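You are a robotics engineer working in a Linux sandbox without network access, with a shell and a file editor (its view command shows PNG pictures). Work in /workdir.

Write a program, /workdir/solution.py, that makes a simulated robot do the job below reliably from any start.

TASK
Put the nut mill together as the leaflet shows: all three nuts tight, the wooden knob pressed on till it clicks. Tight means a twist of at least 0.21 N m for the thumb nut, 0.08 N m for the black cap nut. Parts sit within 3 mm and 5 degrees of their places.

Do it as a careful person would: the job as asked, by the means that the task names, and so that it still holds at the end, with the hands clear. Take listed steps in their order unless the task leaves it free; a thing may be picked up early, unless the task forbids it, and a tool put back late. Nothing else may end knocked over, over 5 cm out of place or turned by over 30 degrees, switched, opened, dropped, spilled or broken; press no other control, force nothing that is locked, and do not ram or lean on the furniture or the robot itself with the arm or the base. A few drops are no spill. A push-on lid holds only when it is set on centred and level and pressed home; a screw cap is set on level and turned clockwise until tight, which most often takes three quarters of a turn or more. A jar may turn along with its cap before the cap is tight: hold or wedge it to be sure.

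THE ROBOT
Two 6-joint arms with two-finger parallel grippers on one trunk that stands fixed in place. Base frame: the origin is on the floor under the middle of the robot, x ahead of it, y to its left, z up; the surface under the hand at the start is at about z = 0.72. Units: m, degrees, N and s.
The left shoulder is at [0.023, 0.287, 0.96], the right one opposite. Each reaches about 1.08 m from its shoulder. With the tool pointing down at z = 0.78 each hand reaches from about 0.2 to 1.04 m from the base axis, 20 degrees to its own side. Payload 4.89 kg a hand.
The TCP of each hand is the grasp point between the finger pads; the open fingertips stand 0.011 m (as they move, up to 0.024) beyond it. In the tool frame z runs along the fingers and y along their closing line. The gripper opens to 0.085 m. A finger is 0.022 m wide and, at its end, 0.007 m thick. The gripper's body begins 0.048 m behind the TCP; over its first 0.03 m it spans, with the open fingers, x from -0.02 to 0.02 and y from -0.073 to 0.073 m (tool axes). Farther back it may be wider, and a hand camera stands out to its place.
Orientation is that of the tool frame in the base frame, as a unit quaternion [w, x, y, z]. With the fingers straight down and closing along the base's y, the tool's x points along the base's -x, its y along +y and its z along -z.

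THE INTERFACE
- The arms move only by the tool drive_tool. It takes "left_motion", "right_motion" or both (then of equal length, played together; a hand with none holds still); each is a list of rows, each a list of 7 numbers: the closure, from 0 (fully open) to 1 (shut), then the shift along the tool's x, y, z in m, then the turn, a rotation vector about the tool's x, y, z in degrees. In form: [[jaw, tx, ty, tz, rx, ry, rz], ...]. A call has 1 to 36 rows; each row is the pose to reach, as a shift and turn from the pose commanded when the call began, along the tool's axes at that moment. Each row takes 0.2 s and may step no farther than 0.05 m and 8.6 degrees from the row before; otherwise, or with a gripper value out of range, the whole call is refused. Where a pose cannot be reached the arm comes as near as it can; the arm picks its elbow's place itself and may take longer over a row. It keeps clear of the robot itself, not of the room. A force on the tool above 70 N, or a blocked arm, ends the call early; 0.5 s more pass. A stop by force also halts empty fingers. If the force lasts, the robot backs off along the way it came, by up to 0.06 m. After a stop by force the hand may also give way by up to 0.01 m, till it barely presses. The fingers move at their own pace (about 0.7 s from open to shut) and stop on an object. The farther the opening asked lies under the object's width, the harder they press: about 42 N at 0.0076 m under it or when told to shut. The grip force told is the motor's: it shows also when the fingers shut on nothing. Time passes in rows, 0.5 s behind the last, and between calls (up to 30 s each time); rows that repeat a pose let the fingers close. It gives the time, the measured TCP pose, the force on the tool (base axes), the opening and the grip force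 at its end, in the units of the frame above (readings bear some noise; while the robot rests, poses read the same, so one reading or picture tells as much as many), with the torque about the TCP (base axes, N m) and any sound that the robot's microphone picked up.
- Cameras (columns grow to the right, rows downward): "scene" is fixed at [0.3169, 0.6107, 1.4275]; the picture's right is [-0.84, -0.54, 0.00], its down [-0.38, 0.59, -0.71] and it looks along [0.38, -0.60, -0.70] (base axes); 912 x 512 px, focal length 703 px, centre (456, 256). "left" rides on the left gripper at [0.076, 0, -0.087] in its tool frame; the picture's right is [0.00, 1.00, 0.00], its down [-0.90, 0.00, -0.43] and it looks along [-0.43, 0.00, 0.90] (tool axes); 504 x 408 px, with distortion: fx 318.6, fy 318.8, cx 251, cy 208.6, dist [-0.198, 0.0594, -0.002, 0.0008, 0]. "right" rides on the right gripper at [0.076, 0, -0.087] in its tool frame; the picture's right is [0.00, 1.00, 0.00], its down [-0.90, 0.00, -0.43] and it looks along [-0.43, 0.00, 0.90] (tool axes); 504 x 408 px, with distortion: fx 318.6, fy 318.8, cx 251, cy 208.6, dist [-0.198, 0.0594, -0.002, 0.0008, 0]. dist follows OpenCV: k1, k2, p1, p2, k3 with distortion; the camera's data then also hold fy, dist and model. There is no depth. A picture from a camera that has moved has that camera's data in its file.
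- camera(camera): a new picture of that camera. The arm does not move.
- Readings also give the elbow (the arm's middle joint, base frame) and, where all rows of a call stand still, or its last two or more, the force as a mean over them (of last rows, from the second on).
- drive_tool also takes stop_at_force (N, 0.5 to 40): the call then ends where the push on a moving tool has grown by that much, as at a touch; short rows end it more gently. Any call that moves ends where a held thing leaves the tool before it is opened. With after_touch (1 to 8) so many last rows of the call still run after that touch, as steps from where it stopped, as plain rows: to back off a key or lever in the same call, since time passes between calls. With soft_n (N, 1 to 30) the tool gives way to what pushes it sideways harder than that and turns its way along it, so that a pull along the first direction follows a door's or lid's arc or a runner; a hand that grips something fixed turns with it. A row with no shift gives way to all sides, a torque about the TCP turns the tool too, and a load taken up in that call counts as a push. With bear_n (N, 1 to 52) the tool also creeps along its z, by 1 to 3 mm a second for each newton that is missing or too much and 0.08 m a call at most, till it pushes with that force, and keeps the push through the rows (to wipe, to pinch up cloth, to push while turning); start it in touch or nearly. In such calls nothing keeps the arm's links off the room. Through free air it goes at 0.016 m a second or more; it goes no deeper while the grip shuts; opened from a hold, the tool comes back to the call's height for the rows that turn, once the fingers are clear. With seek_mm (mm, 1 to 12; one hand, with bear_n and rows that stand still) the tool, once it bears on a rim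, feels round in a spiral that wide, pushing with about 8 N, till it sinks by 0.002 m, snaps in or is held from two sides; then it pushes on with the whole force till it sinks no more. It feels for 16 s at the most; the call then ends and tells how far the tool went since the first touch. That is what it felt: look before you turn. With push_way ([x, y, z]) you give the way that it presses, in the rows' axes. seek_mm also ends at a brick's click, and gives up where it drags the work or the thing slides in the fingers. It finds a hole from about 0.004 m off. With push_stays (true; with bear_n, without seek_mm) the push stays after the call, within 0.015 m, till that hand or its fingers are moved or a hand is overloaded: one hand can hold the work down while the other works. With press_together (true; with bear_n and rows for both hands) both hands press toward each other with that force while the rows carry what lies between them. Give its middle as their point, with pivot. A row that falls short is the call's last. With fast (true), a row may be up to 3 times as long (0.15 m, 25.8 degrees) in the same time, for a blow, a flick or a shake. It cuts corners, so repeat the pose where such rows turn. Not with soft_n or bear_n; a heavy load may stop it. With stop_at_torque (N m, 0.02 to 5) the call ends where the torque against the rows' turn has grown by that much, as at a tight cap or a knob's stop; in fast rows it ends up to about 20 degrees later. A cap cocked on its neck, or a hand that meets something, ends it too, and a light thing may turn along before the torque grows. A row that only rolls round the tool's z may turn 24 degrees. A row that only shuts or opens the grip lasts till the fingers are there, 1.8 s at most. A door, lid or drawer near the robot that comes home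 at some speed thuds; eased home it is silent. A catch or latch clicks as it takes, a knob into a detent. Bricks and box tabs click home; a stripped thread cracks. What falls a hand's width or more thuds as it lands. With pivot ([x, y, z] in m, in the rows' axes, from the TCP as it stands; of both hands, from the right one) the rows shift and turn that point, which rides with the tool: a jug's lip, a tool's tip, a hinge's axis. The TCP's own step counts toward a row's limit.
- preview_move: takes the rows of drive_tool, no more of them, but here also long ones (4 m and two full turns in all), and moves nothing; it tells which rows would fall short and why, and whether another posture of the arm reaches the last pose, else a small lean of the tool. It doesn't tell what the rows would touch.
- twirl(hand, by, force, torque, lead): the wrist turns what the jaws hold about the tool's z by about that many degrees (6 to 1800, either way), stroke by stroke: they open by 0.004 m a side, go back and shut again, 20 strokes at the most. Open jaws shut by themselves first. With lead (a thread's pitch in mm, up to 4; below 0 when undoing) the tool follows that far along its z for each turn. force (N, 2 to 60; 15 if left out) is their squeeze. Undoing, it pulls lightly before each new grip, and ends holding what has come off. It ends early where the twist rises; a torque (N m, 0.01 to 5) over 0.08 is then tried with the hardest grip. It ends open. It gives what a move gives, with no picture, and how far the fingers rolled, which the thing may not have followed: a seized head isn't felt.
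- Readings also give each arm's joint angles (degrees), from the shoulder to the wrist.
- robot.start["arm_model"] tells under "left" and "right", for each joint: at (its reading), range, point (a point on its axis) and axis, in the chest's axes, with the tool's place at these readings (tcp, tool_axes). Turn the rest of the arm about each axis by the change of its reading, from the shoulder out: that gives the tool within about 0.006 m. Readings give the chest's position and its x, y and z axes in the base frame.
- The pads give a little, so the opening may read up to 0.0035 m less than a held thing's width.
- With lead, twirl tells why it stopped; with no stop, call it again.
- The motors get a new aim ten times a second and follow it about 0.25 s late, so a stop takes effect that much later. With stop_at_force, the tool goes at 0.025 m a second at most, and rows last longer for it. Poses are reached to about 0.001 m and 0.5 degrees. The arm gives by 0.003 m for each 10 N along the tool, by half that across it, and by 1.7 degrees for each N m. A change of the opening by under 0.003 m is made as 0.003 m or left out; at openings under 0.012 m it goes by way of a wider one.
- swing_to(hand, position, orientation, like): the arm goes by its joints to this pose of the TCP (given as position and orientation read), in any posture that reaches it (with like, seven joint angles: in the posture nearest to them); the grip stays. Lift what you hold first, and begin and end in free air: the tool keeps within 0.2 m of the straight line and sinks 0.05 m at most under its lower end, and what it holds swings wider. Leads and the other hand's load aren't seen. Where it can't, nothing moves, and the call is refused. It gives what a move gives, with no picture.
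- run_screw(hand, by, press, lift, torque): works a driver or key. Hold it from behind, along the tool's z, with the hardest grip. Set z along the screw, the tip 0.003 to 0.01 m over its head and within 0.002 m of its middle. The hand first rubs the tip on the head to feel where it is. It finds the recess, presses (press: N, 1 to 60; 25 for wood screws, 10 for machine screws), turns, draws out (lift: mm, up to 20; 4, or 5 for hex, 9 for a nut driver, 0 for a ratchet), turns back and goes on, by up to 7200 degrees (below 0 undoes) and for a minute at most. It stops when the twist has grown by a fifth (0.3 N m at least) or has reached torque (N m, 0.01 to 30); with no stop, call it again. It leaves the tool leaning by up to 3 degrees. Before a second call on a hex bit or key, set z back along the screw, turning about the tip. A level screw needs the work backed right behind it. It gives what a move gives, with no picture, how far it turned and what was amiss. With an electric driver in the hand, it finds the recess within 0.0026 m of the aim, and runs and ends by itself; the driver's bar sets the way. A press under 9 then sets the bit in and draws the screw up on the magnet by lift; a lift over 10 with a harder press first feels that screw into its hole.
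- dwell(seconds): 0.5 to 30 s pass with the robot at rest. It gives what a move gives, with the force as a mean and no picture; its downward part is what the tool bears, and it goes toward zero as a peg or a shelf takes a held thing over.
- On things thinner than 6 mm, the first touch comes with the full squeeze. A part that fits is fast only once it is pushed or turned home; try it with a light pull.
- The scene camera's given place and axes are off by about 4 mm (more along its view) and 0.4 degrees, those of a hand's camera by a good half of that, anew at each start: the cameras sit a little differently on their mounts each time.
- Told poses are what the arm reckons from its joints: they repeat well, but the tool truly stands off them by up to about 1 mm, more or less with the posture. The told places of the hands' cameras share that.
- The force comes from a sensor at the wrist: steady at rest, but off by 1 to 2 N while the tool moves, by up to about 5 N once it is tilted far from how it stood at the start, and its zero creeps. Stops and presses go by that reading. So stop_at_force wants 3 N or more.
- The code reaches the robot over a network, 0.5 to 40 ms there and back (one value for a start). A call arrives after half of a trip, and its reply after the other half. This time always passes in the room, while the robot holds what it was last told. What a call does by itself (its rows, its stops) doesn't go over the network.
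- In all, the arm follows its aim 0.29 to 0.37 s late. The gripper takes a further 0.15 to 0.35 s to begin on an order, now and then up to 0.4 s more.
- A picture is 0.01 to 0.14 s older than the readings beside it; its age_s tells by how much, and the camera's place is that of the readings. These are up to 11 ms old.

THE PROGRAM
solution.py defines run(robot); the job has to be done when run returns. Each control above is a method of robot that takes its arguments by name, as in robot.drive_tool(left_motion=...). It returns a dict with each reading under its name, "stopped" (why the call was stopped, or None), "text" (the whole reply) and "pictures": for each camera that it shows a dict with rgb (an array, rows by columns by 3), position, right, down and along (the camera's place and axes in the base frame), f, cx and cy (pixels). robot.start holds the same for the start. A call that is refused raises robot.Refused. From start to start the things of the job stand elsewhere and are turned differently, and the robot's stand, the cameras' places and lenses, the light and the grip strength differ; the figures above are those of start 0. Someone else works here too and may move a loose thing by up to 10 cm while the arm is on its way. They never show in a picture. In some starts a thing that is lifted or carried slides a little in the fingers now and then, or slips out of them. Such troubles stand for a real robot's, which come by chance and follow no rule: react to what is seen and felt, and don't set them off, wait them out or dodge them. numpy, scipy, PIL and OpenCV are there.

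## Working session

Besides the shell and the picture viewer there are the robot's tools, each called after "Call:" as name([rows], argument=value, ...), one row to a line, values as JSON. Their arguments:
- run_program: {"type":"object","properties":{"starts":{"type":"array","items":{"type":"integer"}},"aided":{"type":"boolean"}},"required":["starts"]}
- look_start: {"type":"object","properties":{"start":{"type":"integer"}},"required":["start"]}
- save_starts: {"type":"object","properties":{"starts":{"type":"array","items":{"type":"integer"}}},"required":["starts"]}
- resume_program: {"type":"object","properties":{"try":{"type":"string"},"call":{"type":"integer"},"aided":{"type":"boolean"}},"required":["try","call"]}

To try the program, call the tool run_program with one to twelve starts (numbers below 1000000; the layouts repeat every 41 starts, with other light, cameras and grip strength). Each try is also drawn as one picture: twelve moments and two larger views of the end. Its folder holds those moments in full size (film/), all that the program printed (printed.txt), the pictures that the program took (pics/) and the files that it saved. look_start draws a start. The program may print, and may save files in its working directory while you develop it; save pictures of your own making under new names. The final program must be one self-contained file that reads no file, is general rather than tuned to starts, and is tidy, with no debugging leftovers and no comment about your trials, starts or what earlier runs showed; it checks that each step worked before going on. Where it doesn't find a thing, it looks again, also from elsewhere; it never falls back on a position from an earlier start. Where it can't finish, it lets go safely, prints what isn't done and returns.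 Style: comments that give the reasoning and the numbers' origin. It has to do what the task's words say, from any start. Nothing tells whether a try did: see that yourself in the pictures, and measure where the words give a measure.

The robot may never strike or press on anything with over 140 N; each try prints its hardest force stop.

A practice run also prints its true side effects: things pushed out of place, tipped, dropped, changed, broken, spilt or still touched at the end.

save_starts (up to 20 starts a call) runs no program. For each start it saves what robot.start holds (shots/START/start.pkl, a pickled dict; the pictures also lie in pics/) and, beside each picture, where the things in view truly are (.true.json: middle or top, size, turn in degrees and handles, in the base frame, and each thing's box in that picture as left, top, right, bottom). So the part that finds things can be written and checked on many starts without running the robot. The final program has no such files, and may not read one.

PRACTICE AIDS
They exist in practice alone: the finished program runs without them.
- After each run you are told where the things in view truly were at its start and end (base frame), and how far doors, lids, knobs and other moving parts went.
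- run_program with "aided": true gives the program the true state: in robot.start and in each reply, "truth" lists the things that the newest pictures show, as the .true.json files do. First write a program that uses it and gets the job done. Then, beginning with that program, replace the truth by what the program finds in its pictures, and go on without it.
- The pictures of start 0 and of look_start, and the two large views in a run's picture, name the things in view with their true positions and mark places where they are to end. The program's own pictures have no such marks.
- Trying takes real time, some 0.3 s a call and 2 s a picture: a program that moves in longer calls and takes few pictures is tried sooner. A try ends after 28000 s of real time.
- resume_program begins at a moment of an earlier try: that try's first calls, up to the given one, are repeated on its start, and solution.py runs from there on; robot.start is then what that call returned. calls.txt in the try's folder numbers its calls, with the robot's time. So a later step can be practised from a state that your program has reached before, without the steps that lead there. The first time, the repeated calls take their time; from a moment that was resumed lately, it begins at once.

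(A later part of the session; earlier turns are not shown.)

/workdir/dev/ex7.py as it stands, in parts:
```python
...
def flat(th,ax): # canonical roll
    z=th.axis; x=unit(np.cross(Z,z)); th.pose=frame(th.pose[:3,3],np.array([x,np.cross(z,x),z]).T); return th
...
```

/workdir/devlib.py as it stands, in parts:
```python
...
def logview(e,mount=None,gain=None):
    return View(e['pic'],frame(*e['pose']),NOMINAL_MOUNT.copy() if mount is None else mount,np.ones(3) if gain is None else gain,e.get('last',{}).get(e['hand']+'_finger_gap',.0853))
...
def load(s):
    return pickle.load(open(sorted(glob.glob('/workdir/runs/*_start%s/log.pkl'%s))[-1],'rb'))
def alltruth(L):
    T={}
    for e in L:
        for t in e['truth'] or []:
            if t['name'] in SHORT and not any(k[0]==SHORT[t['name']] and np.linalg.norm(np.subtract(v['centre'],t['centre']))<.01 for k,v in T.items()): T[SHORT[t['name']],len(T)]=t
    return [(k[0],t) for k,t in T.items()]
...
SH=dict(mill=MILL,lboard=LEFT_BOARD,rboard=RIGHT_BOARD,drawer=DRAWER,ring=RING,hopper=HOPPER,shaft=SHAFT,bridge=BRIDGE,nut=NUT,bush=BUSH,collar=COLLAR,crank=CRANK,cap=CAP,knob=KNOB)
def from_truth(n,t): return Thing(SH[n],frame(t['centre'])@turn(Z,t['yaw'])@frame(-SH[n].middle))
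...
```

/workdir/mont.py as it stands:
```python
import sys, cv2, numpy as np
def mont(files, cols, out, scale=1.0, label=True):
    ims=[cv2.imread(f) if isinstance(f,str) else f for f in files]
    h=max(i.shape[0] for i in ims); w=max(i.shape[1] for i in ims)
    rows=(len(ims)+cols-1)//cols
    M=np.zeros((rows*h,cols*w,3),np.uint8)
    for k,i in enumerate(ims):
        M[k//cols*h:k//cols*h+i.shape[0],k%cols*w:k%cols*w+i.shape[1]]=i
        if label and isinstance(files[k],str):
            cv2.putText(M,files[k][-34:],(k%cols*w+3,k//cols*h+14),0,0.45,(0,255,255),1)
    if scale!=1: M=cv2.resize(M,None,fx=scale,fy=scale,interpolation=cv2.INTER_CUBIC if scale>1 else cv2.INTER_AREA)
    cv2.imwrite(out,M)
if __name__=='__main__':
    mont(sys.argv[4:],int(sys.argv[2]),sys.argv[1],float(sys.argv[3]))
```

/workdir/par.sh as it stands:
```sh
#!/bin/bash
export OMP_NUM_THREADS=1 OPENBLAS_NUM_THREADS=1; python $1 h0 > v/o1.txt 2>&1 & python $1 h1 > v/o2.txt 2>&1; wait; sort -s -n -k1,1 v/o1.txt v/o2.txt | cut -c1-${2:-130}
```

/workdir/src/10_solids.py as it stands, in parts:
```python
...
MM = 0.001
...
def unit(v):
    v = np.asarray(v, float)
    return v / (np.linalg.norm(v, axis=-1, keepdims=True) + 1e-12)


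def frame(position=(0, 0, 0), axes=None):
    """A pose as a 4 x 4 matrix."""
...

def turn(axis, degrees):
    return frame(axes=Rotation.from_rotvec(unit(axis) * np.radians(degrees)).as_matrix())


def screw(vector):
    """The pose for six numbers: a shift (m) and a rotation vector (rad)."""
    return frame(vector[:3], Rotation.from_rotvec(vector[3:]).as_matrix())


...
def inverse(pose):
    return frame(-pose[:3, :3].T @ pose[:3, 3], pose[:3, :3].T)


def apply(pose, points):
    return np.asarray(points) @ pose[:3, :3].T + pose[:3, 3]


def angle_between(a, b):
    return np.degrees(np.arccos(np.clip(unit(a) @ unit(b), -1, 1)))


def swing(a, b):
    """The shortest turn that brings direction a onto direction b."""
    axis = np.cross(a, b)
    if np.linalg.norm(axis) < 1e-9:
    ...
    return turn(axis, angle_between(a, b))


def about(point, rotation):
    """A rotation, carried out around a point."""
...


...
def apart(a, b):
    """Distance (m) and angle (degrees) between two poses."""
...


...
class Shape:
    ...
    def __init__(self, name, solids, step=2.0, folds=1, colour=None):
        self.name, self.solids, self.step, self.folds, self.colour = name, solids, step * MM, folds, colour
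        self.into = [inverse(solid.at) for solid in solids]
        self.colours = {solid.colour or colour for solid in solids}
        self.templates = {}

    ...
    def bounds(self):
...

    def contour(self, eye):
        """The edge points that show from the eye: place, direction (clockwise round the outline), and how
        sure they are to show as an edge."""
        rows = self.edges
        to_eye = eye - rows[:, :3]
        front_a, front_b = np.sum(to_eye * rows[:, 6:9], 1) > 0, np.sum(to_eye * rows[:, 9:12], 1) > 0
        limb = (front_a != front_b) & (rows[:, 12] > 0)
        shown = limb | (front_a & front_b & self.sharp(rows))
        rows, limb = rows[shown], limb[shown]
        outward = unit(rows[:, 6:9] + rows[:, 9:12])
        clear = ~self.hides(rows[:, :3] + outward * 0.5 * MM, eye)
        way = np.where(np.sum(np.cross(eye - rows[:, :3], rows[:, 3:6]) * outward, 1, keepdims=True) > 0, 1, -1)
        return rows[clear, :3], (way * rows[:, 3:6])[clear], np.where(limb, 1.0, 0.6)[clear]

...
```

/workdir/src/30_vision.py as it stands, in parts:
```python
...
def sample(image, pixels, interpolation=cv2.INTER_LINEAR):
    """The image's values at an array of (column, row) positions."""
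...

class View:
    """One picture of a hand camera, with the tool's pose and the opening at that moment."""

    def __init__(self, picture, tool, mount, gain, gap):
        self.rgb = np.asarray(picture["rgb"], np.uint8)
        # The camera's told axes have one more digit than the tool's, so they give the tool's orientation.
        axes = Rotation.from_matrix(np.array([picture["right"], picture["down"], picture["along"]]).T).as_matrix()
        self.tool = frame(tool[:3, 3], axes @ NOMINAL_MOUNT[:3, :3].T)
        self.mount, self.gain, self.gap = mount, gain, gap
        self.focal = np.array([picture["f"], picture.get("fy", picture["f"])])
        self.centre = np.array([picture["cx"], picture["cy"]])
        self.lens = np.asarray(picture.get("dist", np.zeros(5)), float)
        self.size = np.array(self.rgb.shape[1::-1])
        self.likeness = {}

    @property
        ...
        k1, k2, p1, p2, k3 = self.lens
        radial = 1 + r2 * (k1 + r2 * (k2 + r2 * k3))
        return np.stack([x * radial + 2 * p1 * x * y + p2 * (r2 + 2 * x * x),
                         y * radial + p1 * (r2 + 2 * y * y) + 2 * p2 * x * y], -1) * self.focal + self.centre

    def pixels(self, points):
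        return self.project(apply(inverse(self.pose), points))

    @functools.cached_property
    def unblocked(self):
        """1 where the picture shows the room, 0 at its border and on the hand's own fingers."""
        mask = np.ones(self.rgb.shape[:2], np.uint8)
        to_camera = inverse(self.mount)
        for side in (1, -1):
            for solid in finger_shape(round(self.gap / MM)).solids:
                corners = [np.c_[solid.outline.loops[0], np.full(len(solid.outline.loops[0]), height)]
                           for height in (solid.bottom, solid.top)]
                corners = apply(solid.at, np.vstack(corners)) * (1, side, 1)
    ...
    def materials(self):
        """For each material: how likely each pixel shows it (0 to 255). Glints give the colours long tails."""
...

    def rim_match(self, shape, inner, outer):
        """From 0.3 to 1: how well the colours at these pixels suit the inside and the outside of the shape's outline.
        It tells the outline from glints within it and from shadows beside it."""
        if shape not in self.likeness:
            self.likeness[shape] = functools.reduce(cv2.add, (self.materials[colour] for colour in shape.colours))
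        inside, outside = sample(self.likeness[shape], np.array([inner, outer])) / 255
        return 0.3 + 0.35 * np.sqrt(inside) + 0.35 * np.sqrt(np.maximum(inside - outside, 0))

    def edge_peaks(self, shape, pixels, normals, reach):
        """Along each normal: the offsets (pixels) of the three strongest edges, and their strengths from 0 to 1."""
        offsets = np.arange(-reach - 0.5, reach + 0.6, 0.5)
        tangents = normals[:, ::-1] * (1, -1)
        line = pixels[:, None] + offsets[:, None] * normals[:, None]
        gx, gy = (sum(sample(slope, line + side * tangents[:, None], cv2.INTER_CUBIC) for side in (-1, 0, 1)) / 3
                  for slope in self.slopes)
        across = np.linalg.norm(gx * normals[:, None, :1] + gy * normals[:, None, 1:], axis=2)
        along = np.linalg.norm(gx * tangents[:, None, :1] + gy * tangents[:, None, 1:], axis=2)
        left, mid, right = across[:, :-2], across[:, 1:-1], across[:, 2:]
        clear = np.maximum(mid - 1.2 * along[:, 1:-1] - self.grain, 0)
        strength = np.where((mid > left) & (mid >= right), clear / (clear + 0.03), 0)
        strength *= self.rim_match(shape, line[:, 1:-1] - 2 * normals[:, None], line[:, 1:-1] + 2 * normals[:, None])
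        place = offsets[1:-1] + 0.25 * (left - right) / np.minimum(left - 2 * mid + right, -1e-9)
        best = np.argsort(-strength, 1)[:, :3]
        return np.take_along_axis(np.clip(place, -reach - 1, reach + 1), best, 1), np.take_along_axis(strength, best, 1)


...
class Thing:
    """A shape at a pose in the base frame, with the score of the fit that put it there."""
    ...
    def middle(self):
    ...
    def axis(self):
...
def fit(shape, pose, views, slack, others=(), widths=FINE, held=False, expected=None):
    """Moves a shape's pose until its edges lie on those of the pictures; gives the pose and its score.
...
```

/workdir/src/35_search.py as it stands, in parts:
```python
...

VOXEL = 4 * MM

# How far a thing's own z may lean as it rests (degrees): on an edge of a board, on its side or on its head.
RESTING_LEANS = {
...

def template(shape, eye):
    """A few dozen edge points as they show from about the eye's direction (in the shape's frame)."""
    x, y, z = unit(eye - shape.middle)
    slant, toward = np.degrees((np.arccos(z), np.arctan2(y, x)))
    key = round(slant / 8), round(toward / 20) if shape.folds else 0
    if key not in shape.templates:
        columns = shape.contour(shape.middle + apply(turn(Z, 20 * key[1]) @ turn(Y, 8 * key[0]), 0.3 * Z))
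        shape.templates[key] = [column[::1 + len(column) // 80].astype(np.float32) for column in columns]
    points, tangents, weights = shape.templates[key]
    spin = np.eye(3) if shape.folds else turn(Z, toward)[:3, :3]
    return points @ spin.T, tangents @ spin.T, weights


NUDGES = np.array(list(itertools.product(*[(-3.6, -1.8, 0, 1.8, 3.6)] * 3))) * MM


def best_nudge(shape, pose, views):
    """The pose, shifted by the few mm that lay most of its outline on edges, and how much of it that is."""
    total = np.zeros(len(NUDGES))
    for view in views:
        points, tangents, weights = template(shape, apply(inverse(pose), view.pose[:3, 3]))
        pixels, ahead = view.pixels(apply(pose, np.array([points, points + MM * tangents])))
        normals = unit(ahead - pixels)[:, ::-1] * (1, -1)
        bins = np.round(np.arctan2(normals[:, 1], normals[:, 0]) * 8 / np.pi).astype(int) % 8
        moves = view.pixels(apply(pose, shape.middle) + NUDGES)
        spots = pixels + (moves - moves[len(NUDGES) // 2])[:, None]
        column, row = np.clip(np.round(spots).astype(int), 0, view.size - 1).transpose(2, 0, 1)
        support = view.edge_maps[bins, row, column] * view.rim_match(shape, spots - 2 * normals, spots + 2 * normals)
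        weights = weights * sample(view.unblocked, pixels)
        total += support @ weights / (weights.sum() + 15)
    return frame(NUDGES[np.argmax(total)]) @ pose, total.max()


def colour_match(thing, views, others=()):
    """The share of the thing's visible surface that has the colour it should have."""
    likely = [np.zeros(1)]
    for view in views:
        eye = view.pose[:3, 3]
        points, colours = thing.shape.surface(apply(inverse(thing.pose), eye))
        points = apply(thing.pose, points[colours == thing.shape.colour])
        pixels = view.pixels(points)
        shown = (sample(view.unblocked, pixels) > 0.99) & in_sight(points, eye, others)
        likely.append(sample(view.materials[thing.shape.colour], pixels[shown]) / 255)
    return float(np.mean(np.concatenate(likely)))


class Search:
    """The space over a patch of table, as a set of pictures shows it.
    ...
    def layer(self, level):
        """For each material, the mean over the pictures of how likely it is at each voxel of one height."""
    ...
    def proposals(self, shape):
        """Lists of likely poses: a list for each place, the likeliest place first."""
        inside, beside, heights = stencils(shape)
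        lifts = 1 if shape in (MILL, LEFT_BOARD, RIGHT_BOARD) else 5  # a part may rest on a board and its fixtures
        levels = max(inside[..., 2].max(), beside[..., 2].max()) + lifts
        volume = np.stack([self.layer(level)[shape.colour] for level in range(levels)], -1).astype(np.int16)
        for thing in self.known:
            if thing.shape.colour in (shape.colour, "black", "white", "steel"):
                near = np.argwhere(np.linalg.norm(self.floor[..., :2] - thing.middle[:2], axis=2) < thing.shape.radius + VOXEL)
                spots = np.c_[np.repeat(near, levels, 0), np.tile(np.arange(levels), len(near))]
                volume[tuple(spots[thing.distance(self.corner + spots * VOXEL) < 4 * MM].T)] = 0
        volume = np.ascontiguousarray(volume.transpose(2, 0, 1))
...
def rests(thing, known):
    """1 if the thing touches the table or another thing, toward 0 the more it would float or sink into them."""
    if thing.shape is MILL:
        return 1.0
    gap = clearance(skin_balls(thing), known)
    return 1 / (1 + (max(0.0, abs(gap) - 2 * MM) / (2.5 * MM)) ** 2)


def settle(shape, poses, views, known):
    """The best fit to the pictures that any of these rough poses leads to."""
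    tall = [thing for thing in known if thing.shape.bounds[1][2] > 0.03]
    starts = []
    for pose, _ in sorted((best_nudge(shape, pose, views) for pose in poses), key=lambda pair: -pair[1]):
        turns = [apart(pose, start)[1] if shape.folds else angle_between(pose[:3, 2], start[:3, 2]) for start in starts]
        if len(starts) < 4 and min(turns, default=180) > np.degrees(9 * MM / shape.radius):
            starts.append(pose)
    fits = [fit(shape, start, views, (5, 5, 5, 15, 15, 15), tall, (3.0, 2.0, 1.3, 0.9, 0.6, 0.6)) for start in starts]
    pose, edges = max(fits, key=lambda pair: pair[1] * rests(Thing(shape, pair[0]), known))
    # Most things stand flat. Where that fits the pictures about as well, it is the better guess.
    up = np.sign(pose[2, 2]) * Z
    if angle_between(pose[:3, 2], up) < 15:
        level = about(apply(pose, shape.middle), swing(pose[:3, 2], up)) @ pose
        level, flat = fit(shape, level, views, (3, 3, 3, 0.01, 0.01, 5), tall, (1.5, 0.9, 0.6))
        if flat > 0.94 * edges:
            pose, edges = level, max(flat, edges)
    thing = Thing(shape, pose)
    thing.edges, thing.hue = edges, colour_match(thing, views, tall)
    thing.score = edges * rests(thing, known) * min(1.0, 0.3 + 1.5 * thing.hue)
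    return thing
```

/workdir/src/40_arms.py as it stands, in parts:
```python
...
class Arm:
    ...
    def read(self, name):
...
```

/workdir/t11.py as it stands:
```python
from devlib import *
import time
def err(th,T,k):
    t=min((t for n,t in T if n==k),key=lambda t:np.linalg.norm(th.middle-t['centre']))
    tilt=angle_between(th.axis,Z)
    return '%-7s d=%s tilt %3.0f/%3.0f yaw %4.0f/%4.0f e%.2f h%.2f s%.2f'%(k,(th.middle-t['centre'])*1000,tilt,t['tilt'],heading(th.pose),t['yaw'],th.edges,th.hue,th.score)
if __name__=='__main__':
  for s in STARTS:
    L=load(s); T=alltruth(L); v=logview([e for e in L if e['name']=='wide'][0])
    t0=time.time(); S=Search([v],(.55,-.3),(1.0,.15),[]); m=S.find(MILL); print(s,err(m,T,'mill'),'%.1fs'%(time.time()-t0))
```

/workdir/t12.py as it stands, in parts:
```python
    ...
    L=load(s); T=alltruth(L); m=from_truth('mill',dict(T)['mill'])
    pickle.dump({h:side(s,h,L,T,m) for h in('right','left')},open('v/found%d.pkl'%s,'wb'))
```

View /workdir/v/a.png

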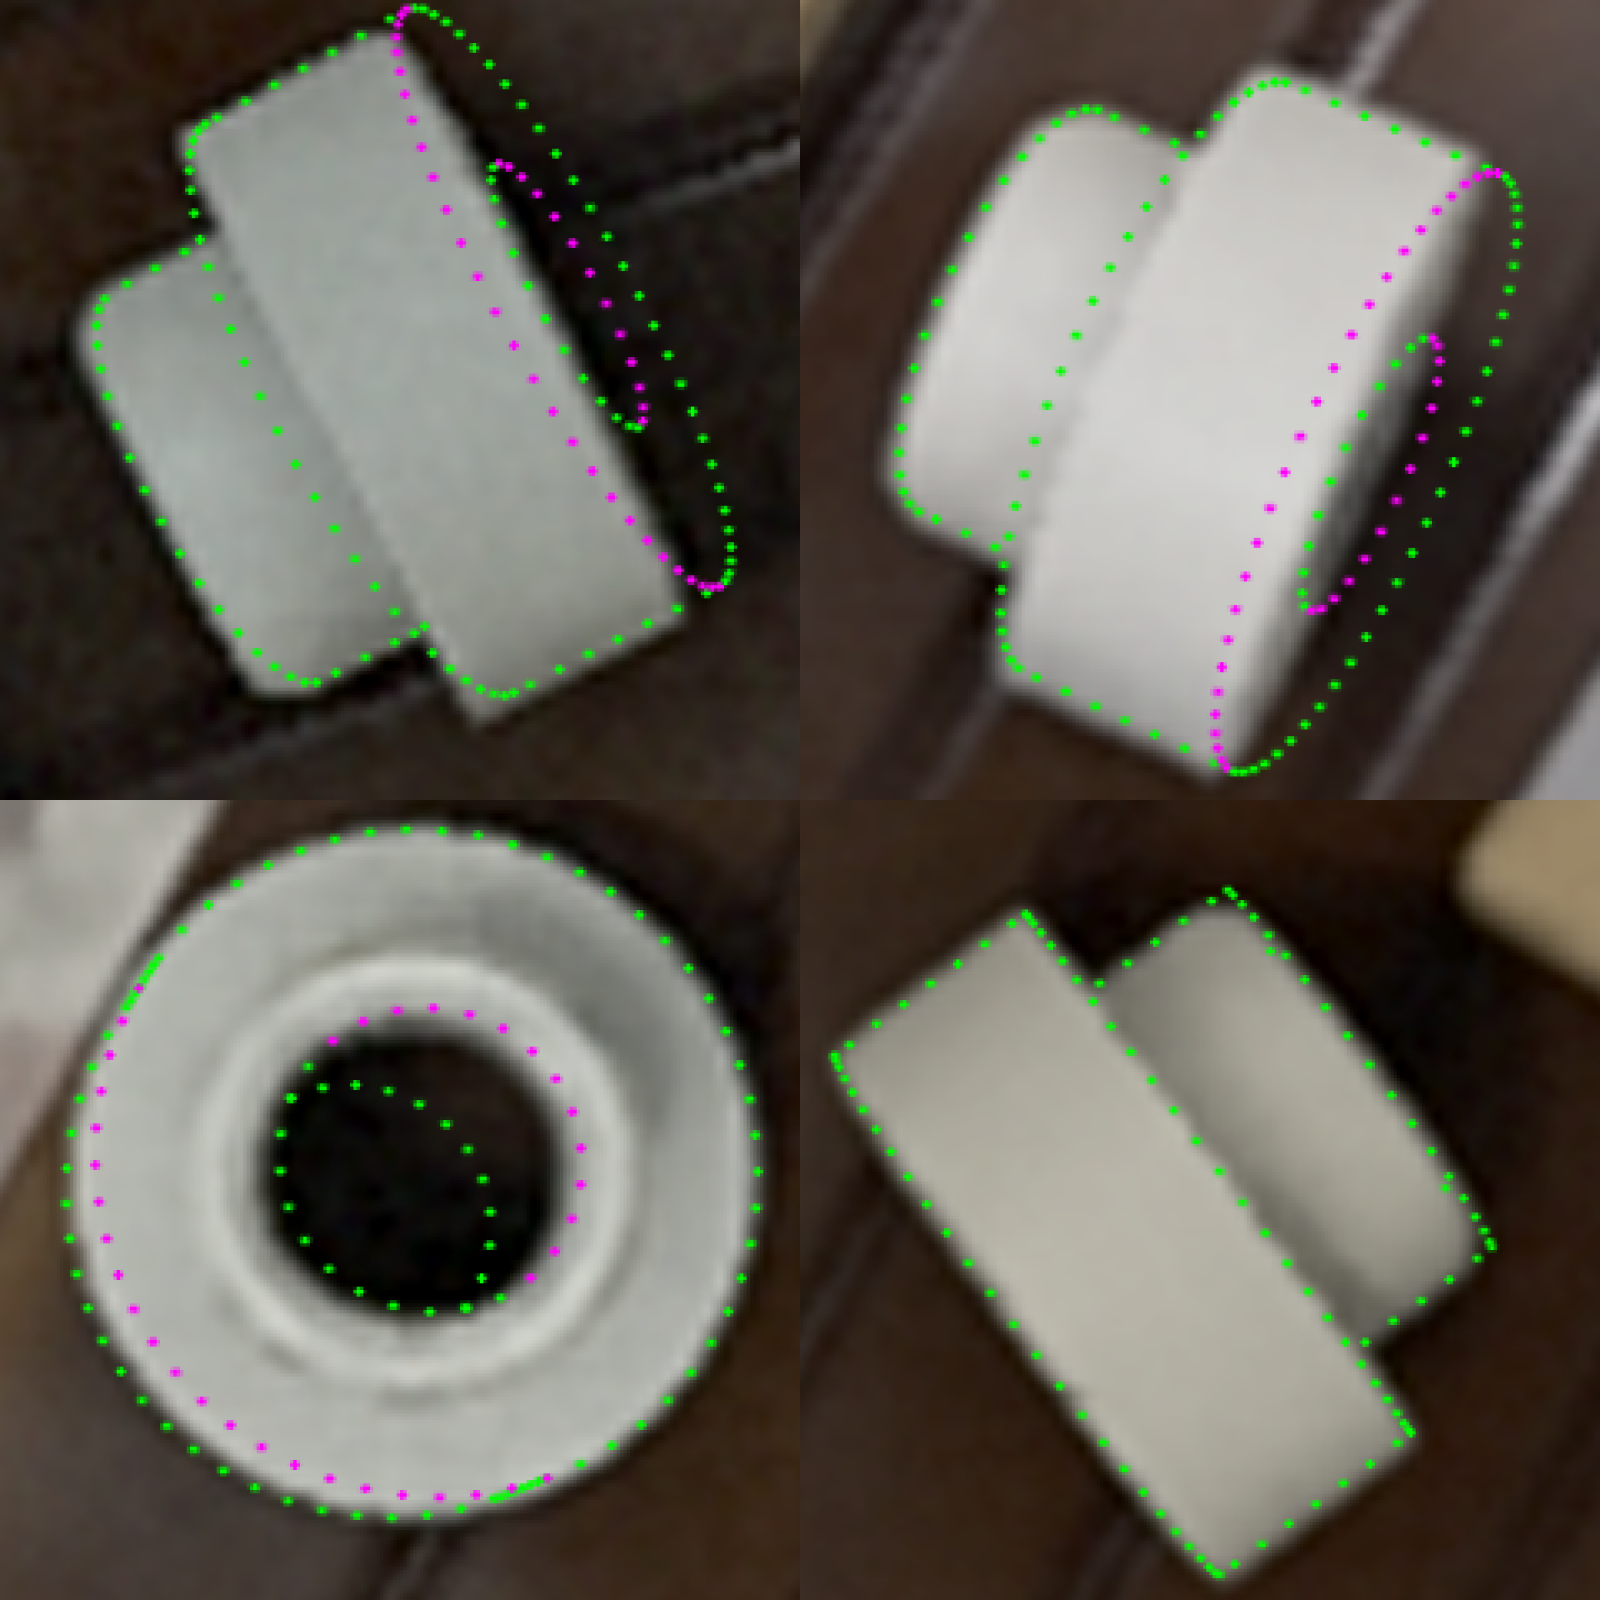

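```bash
cd /workdir && python - <<'E'
s=open('src/10_solids.py').read()
a=s.index('    def contour(self, eye):'); b=s.index('        rows = self.edges\n        to_eye')
s=s[:a]+'''    def contour(self, eye, coarseness=1):
        """The edge points that show from the eye: place, direction (clockwise round the outline), and how
        sure they are to show as an edge. Eyes that lie close together share one answer."""
        x, y, z = eye - self.middle
        steps = np.array([2, 3, 0.08]) * coarseness
        slant, toward = np.degrees((np.arctan2(np.hypot(x, y), z), np.arctan2(y, x)))
        key = tuple(np.round((slant, toward * bool(self.folds), np.log(np.linalg.norm((x, y, z)))) / steps) * steps)
        if key not in self.contours:
            columns = self.trace(self.middle + apply(turn(Z, key[1]) @ turn(Y, key[0]), np.exp(key[2]) * Z))
            self.contours[key] = [column.astype(np.float32) for column in columns]
        points, tangents, weights = self.contours[key]
        spin = np.eye(3) if self.folds else turn(Z, toward)[:3, :3]
        return points @ spin.T, tangents @ spin.T, weights

    def trace(self, eye):
'''+s[b:]
s=s.replace("self.templates = {}","self.contours = {}")
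s=s.replace('''def turn(axis, degrees):
    return frame(axes=Rotation.from_rotvec(unit(axis) * np.radians(degrees)).as_matrix())''','''def turn(axis, degrees):
    return frame(axes=cv2.Rodrigues(unit(axis) * np.radians(degrees))[0])''')
s=s.replace("return frame(vector[:3], Rotation.from_rotvec(vector[3:]).as_matrix())","return frame(vector[:3], cv2.Rodrigues(np.array(vector[3:], float))[0])")
open('src/10_solids.py','w').write(s)

s=open('src/30_vision.py').read()
a=s.index('    @functools.cached_property\n    def edge_maps'); b=s.index('    @functools.cached_property\n    def materials')
s=s[:a]+s[b:]
a=s.index('    def rim_match'); b=s.index('    def edge_peaks')
s=s[:a]+'''    def likeness(self, shape):
        """How likely each pixel shows one of the shape's materials (0 to 255)."""
        return functools.reduce(cv2.add, (self.materials[colour] for colour in shape.colours))

    def outline_maps(self, shape, low, high):
        """For a window of the picture and each of 16 directions of the outward normal: how well an
        outline of the shape runs through or right beside each pixel."""
        window = np.s_[low[1]:high[1], low[0]:high[0]]
        gx, gy = (slope[window] for slope in self.slopes)
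        ways = np.c_[np.cos(np.arange(16) * np.pi / 8), np.sin(np.arange(16) * np.pi / 8)].astype(np.float32)
        across = [np.linalg.norm(gx * c + gy * s, axis=2) for c, s in ways[:8]]
        clear = [np.maximum(across[k] - 1.2 * across[k - 4] - self.grain, 0) for k in range(8)]
        own = self.likeness(shape)[window]
        beside = [cv2.warpAffine(own, np.c_[np.eye(2), -2 * way], own.shape[::-1]) for way in ways]
        return np.array([cv2.blur(clear[k % 8] / (clear[k % 8] + 0.05) * rim_match(beside[k - 8], beside[k]), (3, 3))
                         for k in range(16)])

'''+s[b:]
s=s.replace('''        strength *= self.rim_match(shape, line[:, 1:-1] - 2 * normals[:, None], line[:, 1:-1] + 2 * normals[:, None])
''','''        strength *= rim_match(*sample(self.likeness(shape), np.array([line[:, 1:-1] + side * normals[:, None] for side in (-2, 2)])))
''')
s=s.replace('''        self.likeness = {}
''','')
s=s.replace('''class View:''','''def rim_match(inside, outside):
    """From 0.3 to 1: how well a shape's likeness on the two sides of an edge suits its outline.
    It tells the outline from glints within it and from shadows beside it."""
    inside, outside = inside / np.float32(255), outside / np.float32(255)
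    return 0.3 + 0.35 * np.sqrt(inside) + 0.35 * np.sqrt(np.maximum(inside - outside, 0))


class View:''')
s=s.replace('''        gx, gy = (sum(sample(slope, line + side * tangents[:, None], cv2.INTER_CUBIC) for side in (-1, 0, 1)) / 3
                  for slope in self.slopes)''','''        lines = np.array([line + side * tangents[:, None] for side in (-0.7, 0.7)])
        gx, gy = (sample(slope, lines, cv2.INTER_CUBIC).mean(0) for slope in self.slopes)''')
open('src/30_vision.py','w').write(s)

s=open('src/35_search.py').read()
a=s.index('def template('); b=s.index('def colour_match')
s=s[:a]+'''NUDGES = np.array(list(itertools.product(*[(-3.6, -1.8, 0, 1.8, 3.6)] * 3))) * MM


def nudged(shape, poses, views):
    """Each pose, shifted by the few mm that lay most of its outline on edges; the best come first."""
    totals = np.zeros((len(poses), len(NUDGES)))
    for view in views:
        outlines = []
        for pose in poses:
            columns = shape.contour(apply(inverse(pose), view.pose[:3, 3]), 4)
            points, tangents, weights = (column[::1 + len(column) // 90] for column in columns)
            outlines.append((*view.pixels(apply(pose, np.array([points, points + MM * tangents]))), weights))
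        spread = np.vstack([outline[0] for outline in outlines])
        low = np.clip(spread.min(0).astype(int) - 16, 0, view.size - 8)
        high = np.clip(spread.max(0).astype(int) + 16, low + 8, view.size)
        maps = view.outline_maps(shape, low, high)
        moves = view.pixels(apply(poses[0], shape.middle) + NUDGES)
        moves -= moves[len(NUDGES) // 2] + low
        for total, (pixels, ahead, weights) in zip(totals, outlines):
            ways = np.round(np.arctan2(*((pixels - ahead) * (1, -1)).T) * 8 / np.pi).astype(int) % 16
            column, row = (np.clip((pixels[:, k] + moves[:, k, None] + 0.5).astype(int), 0, high[k] - low[k] - 1) for k in (0, 1))
            weights = weights * sample(view.unblocked, pixels)
            total += maps[ways, row, column] @ weights / (weights.sum() + 15)
    return [frame(NUDGES[np.argmax(totals[k])]) @ poses[k] for k in np.argsort(-totals.max(1))]


'''+s[b:]
s=s.replace("    if thing.shape is MILL:\n        return 1.0","    if thing.shape in FIXTURES:\n        return 1.0").replace("shape in (MILL, LEFT_BOARD, RIGHT_BOARD)","shape in FIXTURES")
s=s.replace("VOXEL = 4 * MM\n","VOXEL = 4 * MM\nFIXTURES = MILL, LEFT_BOARD, RIGHT_BOARD\n")
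a=s.index('def settle')
s=s[:a]+'''def settle(shape, poses, views, known):
    """The best fit to the pictures that any of these rough poses leads to."""
    tall = [thing for thing in known if thing.shape.bounds[1][2] > 0.03]

    def judged(start, slack=(5, 5, 5, 15, 15, 15), widths=(2.5, 1.5, 0.9, 0.6)):
        pose, edges = fit(shape, start, views, slack, tall, widths)
        thing = Thing(shape, pose)
        thing.edges, thing.hue = edges, colour_match(thing, views, tall)
        thing.score = edges * rests(thing, known) * min(1.0, 0.4 + thing.hue)
        return thing

    def best_of(poses, count):
        starts = []
        for pose in nudged(shape, poses, views):
            if len(starts) < count and all(mismatch(shape, pose, start) > 7 * MM for start in starts):
                starts.append(pose)
        return max(map(judged, starts), key=lambda thing: thing.score)

    # A second round, close about the first one's winner, gets out of a near miss.
    best = best_of(poses, 4)
    rock = np.degrees(3 * MM / shape.radius)
    rocked = [about(best.middle, screw(np.r_[0, 0, 0, np.radians(rock) * np.array(way)])) @ best.pose
              for way in itertools.product((-1.5, 0, 1.5), repeat=3)]
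    best = max(best, best_of(rocked, 2), key=lambda thing: thing.score)
    # Most things stand flat. Where that fits the pictures about as well, it is the better guess.
    up = np.sign(best.axis[2]) * Z
    if angle_between(best.axis, up) < 20:
        level = judged(about(best.middle, swing(best.axis, up)) @ best.pose, (3, 3, 3, 0.01, 0.01, 5))
        if level.score > 0.93 * best.score:
            return level
    return best


def mismatch(shape, a, b):
    """Roughly how far the shape's surface lies apart at two poses."""
    angle = apart(a, b)[1] if shape.folds else angle_between(a[:3, 2], b[:3, 2])
    return np.linalg.norm(apply(a, shape.middle) - apply(b, shape.middle)) + np.radians(angle) * shape.radius
'''
open('src/35_search.py','w').write(s)
E
time ./par.sh t12.py
```

```text
42 BAD nut     d=[0.45 0.59 0.04] tilt   7/  0 yaw  -12/ -77 e0.43 h0.56 s0.41 1.5s
45 rboard  d=[ 0.07 -0.14 -0.4 ] tilt   0/  0 yaw  -88/ -87 e0.22 h0.63 s0.22
46 BAD knob    d=[-3.87 -0.26  0.69] tilt  80/ 83 yaw -100/  80 e0.36 h0.81 s0.36 2.2s
46 BAD shaft   d=[-24.94 182.46 -55.05] tilt  99/  0 yaw -119/ -87 e0.11 h0.54 s0.10 13.3s
49 BAD cap     d=[ 0.41  2.08 -4.15] tilt 171/ 20 yaw  175/-115 e0.33 h0.75 s0.32 10.0s
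50 BAD cap     d=[ 0.06  1.15 -6.19] tilt 180/  0 yaw -139/-104 e0.36 h0.64 s0.22 9.1s
50 lboard  d=[-0.87  0.14 -0.42] tilt   0/  0 yaw   90/ -90 e0.31 h0.56 s0.30
real	5m35.723s
user	10m50.406s
sys	0m4.691s
```

```bash
cd /workdir && cat > t16.py <<'E'
from devlib import *
s=46; L=load(s); F=pickle.load(open('v/found%d.pkl'%s,'rb'))['left']
vs=[logview(e,F['mount'],F['gain']) for e in L if e['name']=='survey' and e['hand']=='left']
K=[Thing(SH[k],F[k]) for k in('mill','lboard','hopper','drawer','ring')]; b=K[1]
S=Search(vs,b.middle[:2]-(.19,.22),b.middle[:2]+(.2,.22),K)
for P in itertools.islice(S.proposals(SHAFT),10): print(apply(P[0],SHAFT.middle),P[0][:3,2])
t=from_truth('shaft',dict(alltruth(L))['shaft']); print(t.middle); th=settle(SHAFT,[t.pose],vs,K); print(th.score,th.edges,th.hue)
mont([np.rot90(S.layer(k)['steel'][30:-30,30:-30].T).copy()[...,None].repeat(3,2) for k in (1,3,6,10,20,30)],6,'v/a.png',2)
E
python t16.py
```

```text
[ 0.68 -0.05  0.74] [ 1.   -0.09  0.  ]
[ 0.63 -0.08  0.75] [-0.23 -0.97  0.1 ]
[0.56 0.3  0.73] [-0.95  0.3  -0.1 ]
[ 0.72 -0.05  0.74] [-0.99 -0.04 -0.1 ]
[0.63 0.32 0.74] [0.58 0.81 0.  ]
[ 0.6  -0.02  0.73] [-0.84  0.53 -0.1 ]
[0.56 0.3  0.73] [-0.95  0.3  -0.1 ]
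[ 0.87 -0.05  0.8 ] [0. 0. 1.]
[0.91 0.19 0.74] [-0.06 -1.    0.  ]
[0.84 0.35 0.81] [0. 0. 1.]
[0.64 0.15 0.8 ]
0.25041973740786005 0.28962538082531775 0.4646332607116921
```

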